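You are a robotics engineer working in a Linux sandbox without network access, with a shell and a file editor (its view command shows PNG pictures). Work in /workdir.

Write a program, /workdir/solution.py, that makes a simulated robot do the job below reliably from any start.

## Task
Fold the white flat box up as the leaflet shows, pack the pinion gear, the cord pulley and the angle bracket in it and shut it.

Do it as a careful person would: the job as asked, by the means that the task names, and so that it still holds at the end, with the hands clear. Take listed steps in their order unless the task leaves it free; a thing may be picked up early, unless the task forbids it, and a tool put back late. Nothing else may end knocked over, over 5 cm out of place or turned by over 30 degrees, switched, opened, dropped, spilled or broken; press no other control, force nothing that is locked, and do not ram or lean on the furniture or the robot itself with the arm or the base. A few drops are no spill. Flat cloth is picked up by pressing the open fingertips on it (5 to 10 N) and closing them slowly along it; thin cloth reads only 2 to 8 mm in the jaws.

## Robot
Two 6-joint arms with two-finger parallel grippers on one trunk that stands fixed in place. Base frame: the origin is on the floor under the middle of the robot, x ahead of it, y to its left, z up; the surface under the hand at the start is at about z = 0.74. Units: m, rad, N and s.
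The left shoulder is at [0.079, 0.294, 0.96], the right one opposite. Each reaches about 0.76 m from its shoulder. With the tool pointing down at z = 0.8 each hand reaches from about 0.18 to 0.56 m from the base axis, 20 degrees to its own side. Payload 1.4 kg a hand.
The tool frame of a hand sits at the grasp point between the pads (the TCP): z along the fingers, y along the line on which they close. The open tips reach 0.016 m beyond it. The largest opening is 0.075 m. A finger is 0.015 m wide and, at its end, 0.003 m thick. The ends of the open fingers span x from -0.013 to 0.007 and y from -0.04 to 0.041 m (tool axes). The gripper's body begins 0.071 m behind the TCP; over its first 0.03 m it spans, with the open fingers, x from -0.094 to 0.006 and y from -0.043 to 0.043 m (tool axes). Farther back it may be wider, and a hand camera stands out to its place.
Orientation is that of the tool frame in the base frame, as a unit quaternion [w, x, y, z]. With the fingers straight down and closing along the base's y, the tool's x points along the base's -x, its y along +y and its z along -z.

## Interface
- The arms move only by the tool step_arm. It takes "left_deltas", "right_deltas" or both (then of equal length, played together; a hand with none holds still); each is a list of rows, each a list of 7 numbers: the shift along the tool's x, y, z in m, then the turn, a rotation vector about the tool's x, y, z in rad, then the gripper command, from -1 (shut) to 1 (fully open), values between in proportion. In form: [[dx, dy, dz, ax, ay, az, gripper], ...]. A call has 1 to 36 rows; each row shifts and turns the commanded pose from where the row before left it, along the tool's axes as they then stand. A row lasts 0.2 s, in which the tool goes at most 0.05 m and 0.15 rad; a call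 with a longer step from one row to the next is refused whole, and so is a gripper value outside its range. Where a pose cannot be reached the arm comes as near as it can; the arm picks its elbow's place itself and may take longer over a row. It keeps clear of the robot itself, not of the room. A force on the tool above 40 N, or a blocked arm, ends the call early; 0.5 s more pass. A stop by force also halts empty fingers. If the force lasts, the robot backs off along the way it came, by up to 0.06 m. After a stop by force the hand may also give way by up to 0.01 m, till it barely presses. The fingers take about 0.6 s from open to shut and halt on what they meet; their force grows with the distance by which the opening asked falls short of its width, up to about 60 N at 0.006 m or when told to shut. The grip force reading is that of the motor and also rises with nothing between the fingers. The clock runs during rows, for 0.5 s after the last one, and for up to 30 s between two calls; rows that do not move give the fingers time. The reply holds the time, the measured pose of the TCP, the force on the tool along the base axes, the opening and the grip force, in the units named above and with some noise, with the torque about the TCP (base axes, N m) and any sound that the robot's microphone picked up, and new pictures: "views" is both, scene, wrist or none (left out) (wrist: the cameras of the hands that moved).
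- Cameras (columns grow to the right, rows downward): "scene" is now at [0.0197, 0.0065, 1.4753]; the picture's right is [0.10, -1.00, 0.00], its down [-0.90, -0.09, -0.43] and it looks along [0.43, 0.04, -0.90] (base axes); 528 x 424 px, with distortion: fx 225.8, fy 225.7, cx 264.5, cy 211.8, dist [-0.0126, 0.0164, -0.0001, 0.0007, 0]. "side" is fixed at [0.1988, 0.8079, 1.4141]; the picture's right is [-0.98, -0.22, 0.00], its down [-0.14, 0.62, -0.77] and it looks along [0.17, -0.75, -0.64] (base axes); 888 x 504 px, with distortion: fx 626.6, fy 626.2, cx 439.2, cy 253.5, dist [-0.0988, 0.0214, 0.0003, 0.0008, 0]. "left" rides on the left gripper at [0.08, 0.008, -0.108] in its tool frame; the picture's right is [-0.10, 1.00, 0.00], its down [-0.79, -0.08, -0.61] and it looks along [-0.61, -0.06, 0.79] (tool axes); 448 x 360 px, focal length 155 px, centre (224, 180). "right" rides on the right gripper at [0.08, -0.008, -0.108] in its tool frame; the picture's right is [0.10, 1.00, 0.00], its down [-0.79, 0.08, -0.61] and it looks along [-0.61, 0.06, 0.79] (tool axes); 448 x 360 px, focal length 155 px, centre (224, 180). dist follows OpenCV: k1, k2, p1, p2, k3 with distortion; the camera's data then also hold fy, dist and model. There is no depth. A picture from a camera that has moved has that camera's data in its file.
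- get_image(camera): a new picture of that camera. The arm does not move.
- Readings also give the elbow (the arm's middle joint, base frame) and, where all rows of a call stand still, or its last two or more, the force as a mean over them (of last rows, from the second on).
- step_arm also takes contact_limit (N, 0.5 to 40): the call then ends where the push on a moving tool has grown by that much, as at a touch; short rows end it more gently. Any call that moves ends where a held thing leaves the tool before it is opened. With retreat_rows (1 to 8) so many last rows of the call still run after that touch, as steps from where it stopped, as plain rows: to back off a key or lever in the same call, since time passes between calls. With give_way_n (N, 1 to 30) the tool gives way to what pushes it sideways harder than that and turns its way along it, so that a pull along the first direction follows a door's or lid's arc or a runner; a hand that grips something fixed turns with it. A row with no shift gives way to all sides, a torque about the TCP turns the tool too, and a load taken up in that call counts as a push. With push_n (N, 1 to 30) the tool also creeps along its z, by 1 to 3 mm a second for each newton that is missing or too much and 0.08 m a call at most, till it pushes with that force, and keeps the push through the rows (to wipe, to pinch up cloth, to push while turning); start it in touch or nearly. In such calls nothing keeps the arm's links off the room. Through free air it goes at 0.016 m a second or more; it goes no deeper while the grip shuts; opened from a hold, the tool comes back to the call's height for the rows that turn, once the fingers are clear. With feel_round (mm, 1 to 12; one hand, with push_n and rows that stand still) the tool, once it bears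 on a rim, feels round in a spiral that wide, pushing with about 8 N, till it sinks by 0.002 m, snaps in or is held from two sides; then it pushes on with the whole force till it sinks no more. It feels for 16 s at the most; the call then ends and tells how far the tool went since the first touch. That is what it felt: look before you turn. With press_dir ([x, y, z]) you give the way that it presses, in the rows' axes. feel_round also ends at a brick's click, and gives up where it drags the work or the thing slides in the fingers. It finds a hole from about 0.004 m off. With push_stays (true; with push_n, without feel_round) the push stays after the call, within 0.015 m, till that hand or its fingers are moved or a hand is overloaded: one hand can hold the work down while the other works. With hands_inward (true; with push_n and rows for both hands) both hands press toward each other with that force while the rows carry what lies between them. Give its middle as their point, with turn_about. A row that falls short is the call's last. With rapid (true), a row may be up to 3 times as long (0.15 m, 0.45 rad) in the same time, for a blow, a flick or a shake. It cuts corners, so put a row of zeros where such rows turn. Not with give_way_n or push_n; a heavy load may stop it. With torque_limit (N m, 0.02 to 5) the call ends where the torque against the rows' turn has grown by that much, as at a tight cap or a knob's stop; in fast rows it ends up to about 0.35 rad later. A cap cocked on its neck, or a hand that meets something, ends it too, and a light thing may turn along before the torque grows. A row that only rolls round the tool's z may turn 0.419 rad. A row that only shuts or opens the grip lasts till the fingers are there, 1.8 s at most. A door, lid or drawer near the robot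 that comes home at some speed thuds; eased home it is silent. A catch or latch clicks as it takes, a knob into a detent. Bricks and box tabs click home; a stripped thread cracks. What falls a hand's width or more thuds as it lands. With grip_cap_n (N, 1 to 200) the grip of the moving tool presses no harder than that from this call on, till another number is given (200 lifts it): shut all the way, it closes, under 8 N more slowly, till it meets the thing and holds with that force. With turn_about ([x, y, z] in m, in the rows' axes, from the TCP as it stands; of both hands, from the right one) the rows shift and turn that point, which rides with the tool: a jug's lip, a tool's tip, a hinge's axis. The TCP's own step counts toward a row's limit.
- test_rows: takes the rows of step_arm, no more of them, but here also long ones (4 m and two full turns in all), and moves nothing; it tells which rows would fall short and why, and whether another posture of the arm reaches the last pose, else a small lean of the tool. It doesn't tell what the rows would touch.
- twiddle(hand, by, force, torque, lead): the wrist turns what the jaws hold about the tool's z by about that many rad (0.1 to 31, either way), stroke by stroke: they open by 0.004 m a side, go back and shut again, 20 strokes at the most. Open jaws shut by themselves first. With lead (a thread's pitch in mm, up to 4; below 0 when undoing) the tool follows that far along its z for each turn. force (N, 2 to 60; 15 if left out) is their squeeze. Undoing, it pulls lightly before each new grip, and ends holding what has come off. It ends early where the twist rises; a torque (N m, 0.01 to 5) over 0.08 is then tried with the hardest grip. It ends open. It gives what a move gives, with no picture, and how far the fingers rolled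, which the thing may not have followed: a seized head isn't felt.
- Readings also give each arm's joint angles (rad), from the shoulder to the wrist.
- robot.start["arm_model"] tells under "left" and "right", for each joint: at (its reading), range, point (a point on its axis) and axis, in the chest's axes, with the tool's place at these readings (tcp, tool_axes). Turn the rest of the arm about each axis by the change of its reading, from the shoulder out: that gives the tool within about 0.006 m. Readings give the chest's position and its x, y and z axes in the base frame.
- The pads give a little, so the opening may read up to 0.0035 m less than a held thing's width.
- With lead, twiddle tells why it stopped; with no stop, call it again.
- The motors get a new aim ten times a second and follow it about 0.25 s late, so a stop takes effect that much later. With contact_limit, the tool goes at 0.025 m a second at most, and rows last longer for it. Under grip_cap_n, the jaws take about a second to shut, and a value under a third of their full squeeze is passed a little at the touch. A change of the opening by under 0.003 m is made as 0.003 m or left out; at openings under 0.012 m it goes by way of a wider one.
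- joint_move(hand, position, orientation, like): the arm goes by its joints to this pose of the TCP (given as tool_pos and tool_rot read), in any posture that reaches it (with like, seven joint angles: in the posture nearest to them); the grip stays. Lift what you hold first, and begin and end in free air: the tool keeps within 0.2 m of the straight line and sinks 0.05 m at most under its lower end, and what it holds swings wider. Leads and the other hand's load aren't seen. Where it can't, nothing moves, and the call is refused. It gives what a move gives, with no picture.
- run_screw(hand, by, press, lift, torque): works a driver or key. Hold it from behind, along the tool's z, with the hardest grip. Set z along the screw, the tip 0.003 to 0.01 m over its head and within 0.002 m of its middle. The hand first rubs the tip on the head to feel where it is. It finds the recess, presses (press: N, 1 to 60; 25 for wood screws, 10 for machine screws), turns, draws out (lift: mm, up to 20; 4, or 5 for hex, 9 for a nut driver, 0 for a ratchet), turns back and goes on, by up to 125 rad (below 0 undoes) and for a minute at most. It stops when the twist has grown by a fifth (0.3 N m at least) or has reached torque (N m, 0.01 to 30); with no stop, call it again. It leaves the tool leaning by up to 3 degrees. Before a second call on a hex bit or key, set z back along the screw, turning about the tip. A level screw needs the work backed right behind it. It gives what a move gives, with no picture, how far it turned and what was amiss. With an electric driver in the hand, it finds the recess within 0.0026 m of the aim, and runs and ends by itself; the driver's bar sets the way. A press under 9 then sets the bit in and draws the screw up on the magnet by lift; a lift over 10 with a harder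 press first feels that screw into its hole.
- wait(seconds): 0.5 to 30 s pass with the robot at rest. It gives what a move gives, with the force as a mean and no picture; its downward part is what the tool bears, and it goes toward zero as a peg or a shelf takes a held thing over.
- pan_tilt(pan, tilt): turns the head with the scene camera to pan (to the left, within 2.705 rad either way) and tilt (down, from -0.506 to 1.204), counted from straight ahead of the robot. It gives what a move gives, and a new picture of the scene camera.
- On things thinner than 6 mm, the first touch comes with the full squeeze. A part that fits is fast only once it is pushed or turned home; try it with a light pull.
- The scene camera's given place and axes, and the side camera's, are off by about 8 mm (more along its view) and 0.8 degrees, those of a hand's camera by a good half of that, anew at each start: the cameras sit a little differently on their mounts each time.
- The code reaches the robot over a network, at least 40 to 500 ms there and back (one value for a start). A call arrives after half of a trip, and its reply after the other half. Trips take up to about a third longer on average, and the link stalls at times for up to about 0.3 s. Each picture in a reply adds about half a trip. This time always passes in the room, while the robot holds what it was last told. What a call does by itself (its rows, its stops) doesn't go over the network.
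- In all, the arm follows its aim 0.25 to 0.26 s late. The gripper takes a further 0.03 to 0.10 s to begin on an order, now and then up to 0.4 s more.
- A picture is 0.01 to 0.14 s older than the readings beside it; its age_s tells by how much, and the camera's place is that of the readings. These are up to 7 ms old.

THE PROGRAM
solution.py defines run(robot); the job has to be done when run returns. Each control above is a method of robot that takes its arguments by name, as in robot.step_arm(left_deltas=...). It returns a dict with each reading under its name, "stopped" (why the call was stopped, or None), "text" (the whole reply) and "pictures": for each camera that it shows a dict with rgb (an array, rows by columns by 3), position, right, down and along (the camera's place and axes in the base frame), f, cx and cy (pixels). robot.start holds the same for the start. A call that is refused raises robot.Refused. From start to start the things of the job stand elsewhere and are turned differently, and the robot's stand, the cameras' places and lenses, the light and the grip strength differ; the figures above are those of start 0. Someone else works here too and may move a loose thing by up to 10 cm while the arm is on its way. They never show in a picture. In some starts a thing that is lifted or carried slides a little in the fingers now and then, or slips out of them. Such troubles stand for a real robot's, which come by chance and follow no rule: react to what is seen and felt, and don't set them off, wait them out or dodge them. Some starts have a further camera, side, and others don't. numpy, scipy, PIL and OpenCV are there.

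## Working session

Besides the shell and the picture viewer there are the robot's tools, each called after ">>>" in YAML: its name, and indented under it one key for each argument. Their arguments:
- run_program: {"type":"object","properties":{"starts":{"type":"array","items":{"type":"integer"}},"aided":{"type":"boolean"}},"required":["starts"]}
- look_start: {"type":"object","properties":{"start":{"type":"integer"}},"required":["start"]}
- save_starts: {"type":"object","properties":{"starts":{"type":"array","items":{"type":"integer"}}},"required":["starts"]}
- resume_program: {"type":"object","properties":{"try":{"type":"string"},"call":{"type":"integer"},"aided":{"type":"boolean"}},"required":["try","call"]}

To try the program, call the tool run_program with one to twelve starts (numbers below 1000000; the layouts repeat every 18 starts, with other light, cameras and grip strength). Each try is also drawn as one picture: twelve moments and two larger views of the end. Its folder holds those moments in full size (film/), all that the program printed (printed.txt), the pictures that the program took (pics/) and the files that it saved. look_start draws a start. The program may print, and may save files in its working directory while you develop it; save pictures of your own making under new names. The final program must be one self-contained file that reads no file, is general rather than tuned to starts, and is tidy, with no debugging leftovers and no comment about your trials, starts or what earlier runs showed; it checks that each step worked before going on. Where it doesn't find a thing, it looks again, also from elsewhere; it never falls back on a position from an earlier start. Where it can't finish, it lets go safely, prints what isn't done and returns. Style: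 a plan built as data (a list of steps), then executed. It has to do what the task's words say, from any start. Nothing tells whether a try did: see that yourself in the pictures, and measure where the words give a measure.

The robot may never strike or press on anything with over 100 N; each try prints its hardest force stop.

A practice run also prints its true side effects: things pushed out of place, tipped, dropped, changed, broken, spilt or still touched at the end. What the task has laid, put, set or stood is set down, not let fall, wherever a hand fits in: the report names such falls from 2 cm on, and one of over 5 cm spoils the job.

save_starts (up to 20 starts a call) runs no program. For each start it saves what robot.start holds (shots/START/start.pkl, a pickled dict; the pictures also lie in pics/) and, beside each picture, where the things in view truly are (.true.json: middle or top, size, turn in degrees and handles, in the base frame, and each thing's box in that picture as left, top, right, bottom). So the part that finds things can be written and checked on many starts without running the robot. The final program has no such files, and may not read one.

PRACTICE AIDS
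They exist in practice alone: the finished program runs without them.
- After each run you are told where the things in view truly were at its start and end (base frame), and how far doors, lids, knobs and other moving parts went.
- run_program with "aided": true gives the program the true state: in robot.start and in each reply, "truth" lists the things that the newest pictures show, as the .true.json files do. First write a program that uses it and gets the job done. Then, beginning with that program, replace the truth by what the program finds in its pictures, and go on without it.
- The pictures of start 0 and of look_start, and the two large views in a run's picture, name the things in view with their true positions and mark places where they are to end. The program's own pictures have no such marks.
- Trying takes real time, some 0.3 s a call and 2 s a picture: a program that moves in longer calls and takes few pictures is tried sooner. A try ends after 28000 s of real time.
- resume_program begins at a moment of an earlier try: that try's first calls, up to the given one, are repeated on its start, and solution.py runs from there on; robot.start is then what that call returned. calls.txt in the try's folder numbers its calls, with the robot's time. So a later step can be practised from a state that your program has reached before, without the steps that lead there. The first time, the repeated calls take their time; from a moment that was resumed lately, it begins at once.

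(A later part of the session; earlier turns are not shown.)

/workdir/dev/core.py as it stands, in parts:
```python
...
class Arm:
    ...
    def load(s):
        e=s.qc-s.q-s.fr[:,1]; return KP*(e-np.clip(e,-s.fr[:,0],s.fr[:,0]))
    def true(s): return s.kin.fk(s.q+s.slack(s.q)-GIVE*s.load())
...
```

```bash
cd /workdir; for r in 030 031 032 042 052; do echo == $r; cut -c1-190 runs/${r}_start5/printed.txt | grep -v '^  File\|^    ' | head -42; done; tail -8 runs/030_start5/solution.py; tail -8 runs/040_start5/solution.py
```

```text
== 030
pinion gear 40.0
   dz -0.0
 31 press r[ 76.9 -33.2   3. ] F[ -0.6   0.1 -22.5] w60.5 g0 box[342  -5 742] -82 t0
 33 lifted r[ 72.5 -31.6  -3.3] F[ -0.9   0.7 -16.5] w12.6 g0 right side=11 box[343  -6 742] -82 t0
 35 rest r[ 73.9 -27.6  37. ] F[-0.3 -0.  -0.7] w57.6 g0 right side=11 box[343  -2 742] -83 t0
   dz -1.2
 36 press r[ 56.8 -32.9   3. ] F[  0.    0.1 -22.1] w74.5 g0 box[343  -2 741] -83 t0
 38 lifted r[ 60.3 -34.4  -1. ] F[ -1.3   0.5 -16.8] w41.0 g3 right side=58 box[343   1 741] -83 t0
 40 rest r[ 54.2 -28.2  36.1] F[-0.2  0.1 -0. ] w74.9 g0 right side=29 box[344   6 742] -84 t0
   dz -1.9
 42 ready r[131.2  -1.5  11.7] F[0.1 0.5 0.5] w28.4 g0 right side=29 right front ear=0 box[343   6 741] -84 t0
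 43 push r[79.1 -0.2 31.8] F[-5.2  0.4 -2.9] w28.8 g2 right side=103 right front ear=0 box[344   6 741] -84 t0
 45 push 8 r[62.2 -0.3 21.7] F[ -4.2   0.4 -15.3] w28.1 g0 right side=140 right front ear=-11 box[344   6 741] -84 t0
 47 held 12 r[62.2 -0.3 21.7] F[ -4.2   0.4 -15.3] w28.1 g0 right side=144 right front ear=-23 box[344   6 741] -84 t0
 49 stood r[95.6 -4.  29.9] F[0.5 0.1 1.2] w28.4 g0 right side=86 right front ear=-10 box[344   6 741] -84 t0
   dz 1.8
 52 press l[ 78.  -29.1   3. ] F[ -1.1  -0.8 -24.4] w60.8 g0 box[342  10 741] -85 t0
 54 lifted l[ 80.  -29.8   3.8] F[ -1.8   0.6 -17.1] w37.8 g5 left side=41 box[343  10 741] -84 t0
 56 rest l[ 72.6 -29.9  34.7] F[ 0.  -0.3 -1.3] w58.0 g0 left side=17 box[343   8 742] -84 t0
   dz -0.9
 58 ready l[134.6  -1.1   3.8] F[0.6 0.6 1.4] w27.4 g0 left side=17 left front ear=0 box[343   8 741] -84 t0
 59 push l[82.8 -3.3 29.3] F[-4.4  0.3  0. ] w28.1 g2 left side=101 left front ear=0 box[343   8 741] -84 t0
 61 push 8 l[65.  -2.5 19.4] F[ -4.2   0.1 -14.4] w27.4 g0 left side=142 left front ear=-16 box[343   8 741] -84 t0
 63 held 12 l[65.  -2.5 19.4] F[ -4.2   0.1 -14.4] w27.4 g0 left side=146 left front ear=-28 box[343   8 741] -84 t0
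 65 stood l[94.1  1.1 27.9] F[-0.3 -0.  -0.6] w27.4 g0 left side=87 left front ear=-13 box[343   8 741] -84 t0
 72 turned r[97.  16.2 65.4] F[ 0.5 -1.8  3.9] w24.8 g0 right side=84 box[351   1 742] -90 t0
MARK sides call 73 clock 153.0
to -9.6
 75 round r[91.4 85.2 19.1] F[-1.   0.3 -2.6] w31.0 g0 right back ear=-10 box[351   1 742] -90 t0
 76 shut r[96.8 85.  16.8] F[-0.6  0.2 -0.7] w2.2 g54 right back ear=-10 box[351   1 742] -90 t0
to 144
 77 turned r[72.7 39.9 21.9] F[ 0.6 -0.1  0.9] w2.2 g54 right back ear=144 right side=80 box[351   1 742] -90 t0
 79 ear r[73.1 64.3 66.7] F[ 0.7 -0.6  3.8] w22.0 g0 right back ear=74 right side=80 box[351   1 742] -90 t0
to 26.4
 80 round r[ 93.1 -87.6  17. ] F[-1.1  0.2 -3.8] w39.2 g0 right front ear=-10 box[351   1 742] -90 t0
 81 shut r[ 77.3 -81.5  22.1] F[-0.3 -0.4 -3.4] w2.2 g54 right front ear=27 box[352  -3 742] -89 t0
to 150
 82 turned r[ 77.4 -36.4  21.1] F[-0.2  0.2 -1.9] w2.2 g54 right front ear=150 right side=79 box[350  -1 743] -90 t1
 84 ear r[ 72.4 -64.3  69.6] F[ 0.5 -0.3  3.3] w22.0 g0 right front ear=78 right side=77 box[350  -1 742] -90 t0
to -13.2
 87 round l[94.  83.1 18.2] F[-1.   0.  -2.6] w29.9 g0 left back ear=-13 box[349  -1 742] -90 t0
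 88 shut l[97.7 83.4 15.9] F[-0.5  0.4 -1.2] w2.2 g53 left back ear=-13 box[349  -1 742] -90 t0
== 031
103 turned r[ 15.2 108.8  62.6] F[ 0.1 -0.6  1.7] w24.8 g0 right side=86 box[373 -30 742] -1 t0
MARK side call 104 clock 240.5
108 tilted l[-87  29  37] F[0 0 1] w2.2 g54 r[ -10 -157    3] F[1 0 1] w50.0 g0 fw=1 box[372 -30 757] -1 t5
109 under l[-87  29  37] F[0 0 1] w2.2 g54 r[  -4 -121    5] F[ 0  1 -2] w50.0 g0 fw=1 box[372 -30 757] -1 t5
111 rests l[-84  30  83] F[0 0 1] w24.8 g0 r[  -4 -121    5] F[ 0  1 -2] w50.0 g0 fw=1 box[372 -30 751] -1 t5
   dz -1.6
MARK under call 112 clock 256.7
112 held l[-9 31  3] F[  0   0 -18] w0.0 g41 r[  -2 -123    4] F[ 0  1 -1] w50.0 g1 fw=10 wt=5 iw=4 box[371 -28 741] -1 t0
113 lift l[-9 30  3] F[  0   0 -18] w0.0 g41 r[ -2 -93  52] F[-1  2  0] w30.2 g1 fw=57 wt=7 iw=5 box[371 -28 741] -1 t0
115 up l[-11  30   3] F[  1  -1 -16] w0.0 g41 r[ -3 -56  62] F[-1  4 -3] w30.6 g2 fw=91 wt=8 iw=5 box[371 -28 741] -1 t0
116 pinched l[-9 31  3] F[  0   0 -17] w0.0 g40 r[  -3 -101   46] F[0 0 2] w2.2 g54 fw=52 wt=1 iw=1 box[371 -28 741] -1 t0
   dz 1.5
to 120
119 hem l[ -2 115   3] F[  1   0 -12] w0.0 g42 r[ -6 -94  12] F[ 0  1 -6] w2.2 g54 fw=-0 wt=8 iw=124 box[371 -27 742] -1 t0
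120 hem l[ -2 115   3] F[  1   0 -12] w0.0 g42 r[ -6 -94  12] F[ 0  1 -6] w2.2 g54 fw=-0 wt=8 iw=124 box[371 -27 742] -1 t0
122 rest l[ -2 115   3] F[  1   0 -12] w0.0 g42 r[ -5 -82  86] F[0 1 3] w28.1 g0 fw=26 wt=1 iw=65 box[371 -27 742] -1 t0
MARK raised call 122 clock 276.7
   dz -1.9
126 up l[-12  33   3] F[  0  -2 -17] w0.0 g41 r[ -7 -64  32] F[ 0  5 -1] w44.6 g2 fw=89 wt=1 iw=65 lfe=89 ls=80 box[370 -26 741] -1 t0
127 roll58 l[-12  33   3] F[  0  -2 -17] w0.0 g41 r[ -6 -39  58] F[ 0  4 -2] w36.4 g1 fw=89 wt=1 iw=65 lfe=89 ls=80 box[370 -26 741] -1 t0
128 roll48 l[-12  33   3] F[  0  -1 -17] w0.0 g42 r[ -7 -38  42] F[-1  1 -3] w36.0 g0 fw=85 wt=5 iw=97 lfe=88 ls=80 box[370 -26 741] -1 t0
129 roll40 l[-11  33   3] F[  0   0 -17] w0.0 g41 r[ -7 -37  31] F[-1  0 -6] w36.0 g0 fw=88 wt=8 iw=116 lfe=89 ls=81 box[370 -26 741] -1 t0
130 roll40 l[-11  33   3] F[  0   0 -17] w0.0 g41 r[ -7 -37  31] F[-1  0 -6] w36.0 g0 fw=88 wt=8 iw=116 lfe=89 ls=81 box[370 -26 741] -1 t0
131 roll33 l[-11  33   3] F[  0   0 -17] w0.0 g41 r[ -8 -42  13] F[ 0 -1 -1] w36.0 g0 fw=73 wt=1 iw=77 lfe=86 ls=82 box[370 -26 741] -1 t0
132 roll33 l[-11  33   3] F[  0   0 -17] w0.0 g41 r[ -8 -42  13] F[ 0 -1 -1] w36.0 g0 fw=71 wt=1 iw=71 lfe=85 ls=82 box[370 -26 741] -1 t0
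133 roll27 l[-11  33   3] F[  0   0 -17] w0.0 g41 r[-12 -59   2] F[ 0  0 -3] w29.2 g0 fw=57 wt=1 iw=66 lfe=82 ls=82 box[370 -26 741] -1 t0
134 roll27 l[-11  33   3] F[  0   0 -17] w0.0 g41 r[-12 -59   2] F[ 0  0 -3] w29.2 g0 fw=57 wt=1 iw=66 lfe=82 ls=82 box[370 -26 741] -1 t0
136 pinch l[-11  33   3] F[  0   0 -17] w0.0 g41 r[-12 -68   2] F[ 0  0 -4] w14.4 g2 fw=75 wt=-2 iw=48 lfe=86 ls=81 box[370 -26 741] -1 t0
   !! 137 ['stopped in row 2 (right hand): the held thing left the tool; the commanded pose is now the measured one']
138 pinch l[-12  28   8] F[  0   0 -20] w0.0 g42 r[-12 -66   3] F[0 0 0] w13.3 g2 fw=78 wt=-2 iw=40 lfe=87 ls=81 box[370 -25 742] -1 t0
140 shut l[-10  30   6] F[  0   0 -19] w0.0 g41 r[ -8 -63   4] F[ 1  0 -8] w2.9 g13 fw=90 wt=-6 iw=16 lfe=90 ls=81 box[372 -25 742] 0 t0
142 free l[-10  30   7] F[  0   0 -19] w0.0 g41 r[ -4 -61  65] F[0 0 4] w25.2 g0 fw=64 wt=0 iw=44 lfe=83 ls=81 box[372 -25 743] 0 t1
145 front left side=81 right side=81? box[372 -25 742] 0 t0
MARK front call 145 clock 307.6
== 032
   dz -1.9
126 up l[-12  32   3] F[  0  -2 -17] w0.0 g41 r[ -7 -64  32] F[0 5 0] w44.6 g1 fw=89 wt=1 iw=65 lfe=89 ls=80 box[370 -26 741] -1 t0
127 roll57 l[-12  32   3] F[  0  -2 -17] w0.0 g42 r[ -7 -41  58] F[ 0  4 -2] w33.1 g1 fw=88 wt=1 iw=65 lfe=89 ls=80 box[370 -26 741] -1 t0
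128 roll47 l[-12  32   3] F[  0  -1 -17] w0.0 g42 r[ -7 -40  44] F[ 0  2 -5] w29.2 g0 fw=88 wt=5 iw=91 lfe=89 ls=80 box[370 -26 741] -1 t0
130 roll39 l[-12  32   3] F[  0   0 -17] w0.0 g41 r[ -7 -41  33] F[ 0  0 -5] w25.9 g1 fw=89 wt=7 iw=113 lfe=89 ls=80 box[370 -26 741] -1 t0
132 roll33 l[-11  33   3] F[  0   0 -18] w0.0 g41 r[ -7 -42  30] F[ 0 -1 -9] w21.2 g6 fw=90 wt=10 iw=119 lfe=90 ls=81 box[370 -26 741] -1 t0
134 roll28 l[-11  33   3] F[  0   0 -18] w0.0 g41 r[ -6 -46  30] F[  0   0 -13] w19.1 g32 fw=90 wt=11 iw=122 lfe=90 ls=81 box[370 -26 741] -1 t0
136 pinch l[-11  33   3] F[  0   0 -18] w0.0 g41 r[ -6 -56  30] F[  1   0 -16] w16.6 g46 fw=90 wt=15 iw=123 lfe=90 ls=82 box[370 -26 741] -1 t0
138 shut l[-11  33   3] F[  0   0 -18] w0.0 g41 r[ -6 -56  30] F[  1   0 -19] w14.4 g34 fw=91 wt=17 iw=127 lfe=90 ls=84 box[370 -26 741] -1 t0
140 down l[-11  33   3] F[  0   0 -18] w0.0 g42 r[ -8 -58  29] F[  1   0 -30] w12.2 g54 fw=91 wt=25 iw=127 lfe=90 ls=84 box[370 -26 741] -1 t0
MARK shut call 140 clock 299.1
142 free l[-11  33   3] F[  0   0 -18] w0.0 g41 r[ -5 -58  70] F[0 0 2] w24.8 g0 fw=52 wt=12 iw=74 lfe=83 ls=85 box[370 -26 741] -1 t0
145 front left side=85? right side=85? box[368 -22 741] -1 t0
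MARK front call 145 clock 308.5
== 042
   !! 157 ['heard: click, click']
158 seated r[ -4 -60  40] F[  0   0 -23] w0.0 g42 fw=89 wt=88 iw=91 box[373  -8 742] -3 t0
160 free r[  0 -60  86] F[-1  1  5] w0.0 g42 fw=89 wt=88 iw=91 box[372  -9 742] -3 t0
165 turned r[  8.  -75.   63.9] F[-1.2 -0.6  3.8] w24.8 g0 right side=91 box[357   1 741] -89 t0
to 75.2
168 round l[59.7 68.1 20.2] F[-0.7  0.2 -2.9] w30.2 g0 left back ear=75 box[356   1 742] -89 t0
169 shut l[60.7 66.3 17.4] F[-0.  -0.2  0.1] w2.2 g54 left back ear=75 box[357   1 742] -89 t0
to 150
172 turned l[74.7 34.1 18.4] F[0.3 0.3 1.1] w2.2 g54 left back ear=150 left side=90 box[357   1 742] -89 t1
174 ear l[60.3 57.1 62.4] F[ 0.3 -0.3  3.7] w22.0 g0 left back ear=89 left side=90 box[357   1 742] -89 t0
to 73.9
177 round r[61.5 64.1 17. ] F[-0.4  0.1 -2. ] w30.2 g0 right back ear=74 box[356   1 742] -89 t0
178 shut r[63.2 64.1 15.9] F[ 0.2 -0.5  3. ] w2.2 g54 right back ear=75 box[355   3 744] -90 t1
to 146
181 turned r[71.5 42.  17.8] F[ 0.2 -0.7 -0.3] w2.2 g54 right back ear=141 right side=89 box[356  -3 743] -88 t2
183 ear r[60.3 59.7 63.3] F[-0.1 -0.6  3.8] w22.0 g0 right back ear=83 right side=91 box[356  -2 742] -88 t0
MARK packed call 184 clock 403.8
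188 tilted l[-61 -67  18] F[  6   3 -12] w8.6 g54 r[150 148  13] F[-1  1  0] w40.0 g0 bw=-1 l=-1 rlw=0 box[352   0 752] -88 t9
191 level l[-59 -62  16] F[-4  0 -1] w8.6 g54 r[114 146  24] F[-1  0  2] w40.3 g1 bw=12 l=8 rlw=4 box[353  -5 741] -88 t0
193 up60 l[-59 -62  16] F[-4  0 -1] w8.6 g54 r[115 117  88] F[-2 -1  0] w40.3 g1 bw=49 l=10 rlw=6 box[352  -5 742] -88 t0
195 up106 l[-59 -63  17] F[-4  0 -1] w8.6 g53 r[113  34 114] F[-3  1 -2] w40.3 g1 bw=49? l=13 rlw=5 box[350  -7 742] -90 t0
Traceback (most recent call last):
<run_path>.Trouble: back
== 052
189 turned r[18.6 99.1 62.7] F[ 1.  -1.4  4.4] w24.8 g0 right side=91 box[371 -30 742] -1 t0
193 tilted l[  0 268  12] F[1 1 1] w0.0 g41 r[  0 -64  19] F[0 0 0] w8.6 g54 bw=-0 l=0 lf=0 llw=0 rlw=0 box[371 -31 752] -1 t9
196 level l[ -4 214  48] F[0 0 1] w0.0 g41 r[  0 -61  18] F[ 0  0 -3] w8.6 g54 bw=12 l=10 lf=1 llw=0 rlw=0 box[371 -32 742] -1 t0
199 up l[ -1  28 156] F[ 0 -2 -2] w0.0 g41 r[  0 -61  18] F[ 0  0 -3] w8.6 g54 bw=91 l=15 lf=2 llw=0 rlw=0 box[372 -32 742] -1 t0
MARK up call 200 clock 439.0
   rest 47 3.5 1.2 True
206 pinched l[ 99 138  96] F[0 0 0] w2.2 g54 r[ -1 -64  18] F[ 0  0 -3] w8.6 g54 bw=48 l=2 lf=1 llw=0? rlw=14 box[361 -85 742] 25 t0
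to 13
209 turned l[ 65 138  99] F[-2  0  4] w2.2 g54 r[ -1 -65  19] F[ 0  0 -3] w8.6 g54 bw=48 l=3 lf=-10 llw=0? rlw=155 box[361 -87 742] 26 t0
211 rest l[ 75 140 158] F[1 1 2] w24.1 g0 r[ -2 -66  19] F[ 0  0 -3] w8.6 g54 bw=47 l=4 lf=-1 llw=0? rlw=92 box[361 -88 742] 26 t0
   rest 47 3.6 2.0 True
217 pinched l[-101  137   96] F[ 2 -2 -3] w2.2 g54 r[ -3 -66  18] F[0 0 0] w8.6 g54 bw=52 l=-1 lf=-1 llw=14 rlw=92? box[470 -85 742] 11 t0
to 13
220 turned l[-62 134  97] F[0 0 1] w2.2 g54 r[ -3 -66  18] F[0 0 0] w8.6 g54 bw=47 l=2 lf=-10 llw=153 rlw=92? box[470 -84 742] 11 t1
222 rest l[-77 144 156] F[0 1 4] w24.1 g0 r[ -2 -66  18] F[0 0 0] w8.6 g54 bw=46 l=4 lf=-1 llw=91 rlw=92? box[471 -84 742] 11 t0
MARK wings call 222 clock 497.4
   rest 46 3.5 0.6 True
228 pinched l[  2 172 129] F[ 2 -1 -1] w2.2 g54 r[ -2 -60  18] F[ 0  0 -4] w8.6 g54 bw=47 l=4 lf=4 llw=91 rlw=92 box[ 393 -101  742] -30 t0
230 turned l[  2 164 110] F[-2  0  1] w2.2 g54 r[ -2 -60  18] F[ 0  0 -4] w8.6 g54 bw=38 l=5 lf=106 llw=91 rlw=92 box[ 393 -101  742] -31 t0
232 rest l[-14 151 155] F[-6 -1  4] w29.9 g0 r[ -2 -60  18] F[ 0  0 -4] w8.6 g54 bw=44 l=4 lf=54 llw=91 rlw=92 box[ 393 -101  742] -31 t0
MARK flap call 232 clock 514.5
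   rest 43 3.0 0.8 True
238 ready l[ -1 149  35] F[ 0 -2  0] w61.9 g0 r[ -2 -68  29] F[ 1  2 -2] w42.5 g0 bw=43 l=3 lf=54 llw=91 rlw=92 box[373 -23 742] -1 t0
MARK ready call 238 clock 525.1
240 vee(122, 5, 3) l[-5 46 48] F[-1 -1 -2] w65.2 g0 r[  2 -47  42] F[0 1 0] w42.5 g0 bw=52 l=4 lf=54 llw=91 rlw=92 box[373 -19 790] 0 t51
242 vee(157, 1.2, 4) l[-3 43 29] F[0 2 0] w59.0 g0 r[  3 -56  35] F[0 0 0] w42.5 g0 bw=51 l=4 lf=54 llw=91 rlw=92 box[373 -49 778] -1 t36
244 blade l[-4 69 29] F[0 2 0] w59.0 g0 r[  2 -69  52] F[ 0  1 -2] w42.5 g0 bw=47 l=3 lf=54 llw=91 rlw=92? box[ 370 -167  741] -4 t0
246 tuck(157, -60, 51, 3) l[-2 38 36] F[ 0 -1 -2] w59.0 g0 r[ -2 -53  54] F[ 0  1 -1] w42.5 g0 bw=47 l=3 lf=54 llw=91 rlw=92 box[ 369 -178  741] -4 t0
248 tuck(159, -50, 50, 6.5) l[-1 26 41] F[-1 -1 -1] w59.0 g0 r[  0 -31  62] F[ 0  2 -1] w42.5 g0 bw=49 l=3 lf=54 llw=91 rlw=92 box[ 369 -186  742] -4 t0
250 tuck(166, -50, 49, 6.5) l[-1 25 36] F[-1 -1 -3] w55.8 g0 r[  0 -31  62] F[ 0  2 -1] w42.5 g0 bw=48 l=7 lf=54 llw=91 rlw=92 box[ 369 -188  741] -4 t0
252 tuck(172, -52, 49, 5) l[-3 28 28] F[-1 -1 -3] w55.8 g0 r[  0 -36  61] F[ 0  0 -1] w42.5 g0 bw=48 l=7 lf=54 llw=91 rlw=92 box[ 371 -192  741] -2 t0
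254 alone l[-6 42 22] F[ 0  1 -1] w56.2 g0 r[  2 -81  62] F[0 0 0] w42.5 g0 bw=47 l=4 lf=54 llw=91 rlw=92 box[ 371 -194  741] -2 t0
MARK tucked call 254 clock 540.8
Traceback (most recent call last):
<run_path>.Trouble: flap
        if s.T[h+' side']['now']<LEAST: return
    s.turn_box(PLACE); s.away('right'); s.mark('sides')
    for h in ('right','left'): s.ears(h)
    s.snap('scene','ears',(),'left side','right side'); s.mark('ears'); s.sync()
    s.turn_box(SIDEWAYS); s.away('right'); s.mark('side')
    s.under_front(); s.hold(); s.mark('under'); s.raise_front(); s.mark('raised')
    s.roll_front(); s.away('right'); s.away('left'); s.snap('scene','front',(),'left side','right side'); s.mark('front')
LEAST=79
        s.move(touch=True,w=.12,**{h:[at(55,100),at(68,78),at(68,78,.03),None,at(68,78,.03,40)]}); s.pic(h,'r'); s.rep2('rest',*N); s.sync()
FI=1 if (hand()@[0,1,0])[0]<0 else -1
PLACE=(.352,0,-90); FACING=(.36,0,-90)
SIDEWAYS=(.37,-.03,0)
def run(robot):
    s=restore(robot,'/workdir/runs/039_start5/front.state',Job); s.sync(); s.seat(); s.turn_box(FACING)
    s.pack('right','angle bracket',48,90); s.shift('right','cord pulley',0,33,(.33,-.3),0,.003); s.pack('right','cord pulley',0,90); s.away('right'); s.pack('left','pinion gear',-48,-90); s.pic('scene','c'); s.sync(); s.mark('packed')
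    s.raise_back(); s.mark('wing'); s.flap(); s.mark('flap'); s.left_wing(); s.mark('wings')
```

```bash
cd /workdir; python3 - <<'E'
import json,glob,numpy as np
for s in range(18):
    T={}
    for p in glob.glob(f'shots/{s}/pics/*.true.json'):
        for t in json.load(open(p))['things']: T[t['name']]=t
    print(s,*[f"{n.split()[-1][:4]}({T[n]['centre'][0]:.3f},{T[n]['centre'][1]:.3f},{T[n].get('yaw',0):.0f})" for n in T if 'flat box ' not in n])
E
cat tmp/geo.py; python3 dev/sheet.py 040 p 3 520 .2; ls runs | wc -l; ls runs/*/*.pkl | wc -l; ls -d runs/0[12]*
```

```text
0 box(0.394,0.121,-105) gear(0.246,0.295,155) pull(0.327,-0.130,113) brac(0.496,-0.062,154)
1 box(0.288,0.094,-93) gear(0.313,0.309,-137) pull(0.418,-0.144,-120) brac(0.197,-0.146,46)
2 box(0.371,0.045,-41) gear(0.508,0.324,176) pull(0.529,-0.224,-82) brac(0.493,-0.140,-15)
3 box(0.267,-0.029,-87) gear(0.227,0.149,125) pull(0.456,-0.229,32) brac(0.215,-0.227,-165)
4 box(0.367,0.046,-106) gear(0.262,0.260,154) pull(0.373,-0.184,93) brac(0.271,-0.148,12)
5 box(0.326,-0.022,-68) gear(0.318,0.199,121) pull(0.202,-0.224,76) brac(0.300,-0.235,76)
6 box(0.321,0.126,-94) gear(0.254,0.312,0) pull(0.334,-0.133,-103) brac(0.203,-0.077,-107)
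7 box(0.405,-0.035,-72) gear(0.261,0.198,120) pull(0.422,-0.251,-30) brac(0.298,-0.209,-119)
8 box(0.438,-0.009,-114) gear(0.284,0.156,-149) pull(0.433,-0.247,110) brac(0.324,-0.347,-70)
9 box(0.380,-0.029,-101) gear(0.405,0.187,-20) pull(0.406,-0.218,-96) brac(0.340,-0.349,-107)
10 box(0.445,-0.141,-3) gear(0.307,0.138,80) pull(0.305,-0.295,50) brac(0.470,-0.345,-133)
11 box(0.366,0.115,-93) gear(0.287,0.308,-7) pull(0.269,-0.054,-51) brac(0.289,-0.119,85)
12 box(0.276,-0.071,-94) gear(0.463,0.113,81) pull(0.382,-0.277,-163) brac(0.238,-0.252,166)
13 box(0.365,0.139,-126) gear(0.446,0.390,56) pull(0.454,-0.157,-17) brac(0.274,-0.168,-115)
14 box(0.344,-0.122,-90) gear(0.342,0.173,-16) pull(0.236,-0.298,-31) brac(0.431,-0.300,9)
15 box(0.294,-0.026,-86) gear(0.369,0.164,-37) pull(0.476,-0.221,-119) brac(0.303,-0.240,-3)
16 box(0.347,0.117,-76) gear(0.355,0.315,-12) pull(0.304,-0.167,-79) brac(0.405,-0.086,-114)
17 box(0.382,-0.129,-85) gear(0.359,0.118,151) pull(0.586,-0.293,-74) brac(0.459,-0.314,-173)
# hand shape as points, for clearance checks in the dry run
import numpy as np
from scipy.spatial import cKDTree
def _box(lo,hi,n=5): return np.stack(np.meshgrid(*[np.linspace(a,b,max(2,int((b-a)/12)+1)) for a,b in zip(lo,hi)]),-1).reshape(-1,3)
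def hand_pts(g):
    P=[]
    for z in np.arange(16.5,-72,-6):
        x0=np.interp(-z,[-16.5,6,26,45,71],[-4,-24,-45,-90,-94]); t=np.interp(-z,[-16.5,8,45,71],[2.5,7,24,24])
        for x in np.linspace(x0,5,max(2,int((5-x0)/10))):
            for y in (0,t): P+=[(x,min(g/2+y,max(43,g/2+3)),z),(x,-min(g/2+y,max(43,g/2+3)),z)]
    return np.vstack([P,_box((-94,-46,-101),(6,46,-71)),_box((-76,-32,-215),(-12,32,-101)),_box((72,-19,-128),(98,19,-102)),_box((0,-8,-135),(72,8,-120))])*1e-3
def world(p,R,g): return hand_pts(g*1e3)@R.T+p
def gap(A,B): return cKDTree(A).query(B)[0].min()
def plat(A): return np.hypot(np.maximum(A[:,0]-.16,0),np.maximum(A[:,2]-.89,0)).min()
62
811
runs/010_start4
runs/011_start4
runs/012_start4
runs/013_start4
runs/014_start7
runs/015_start7
runs/016_start7
runs/017_start7
runs/018_start7
runs/019_start7
runs/020_start5
runs/020_start7
runs/020_start9
runs/021_start5
runs/022_start5
runs/023_start5
runs/024_start5
runs/025_start5
runs/026_start5
runs/027_start5
runs/028_start5
runs/029_start5
```

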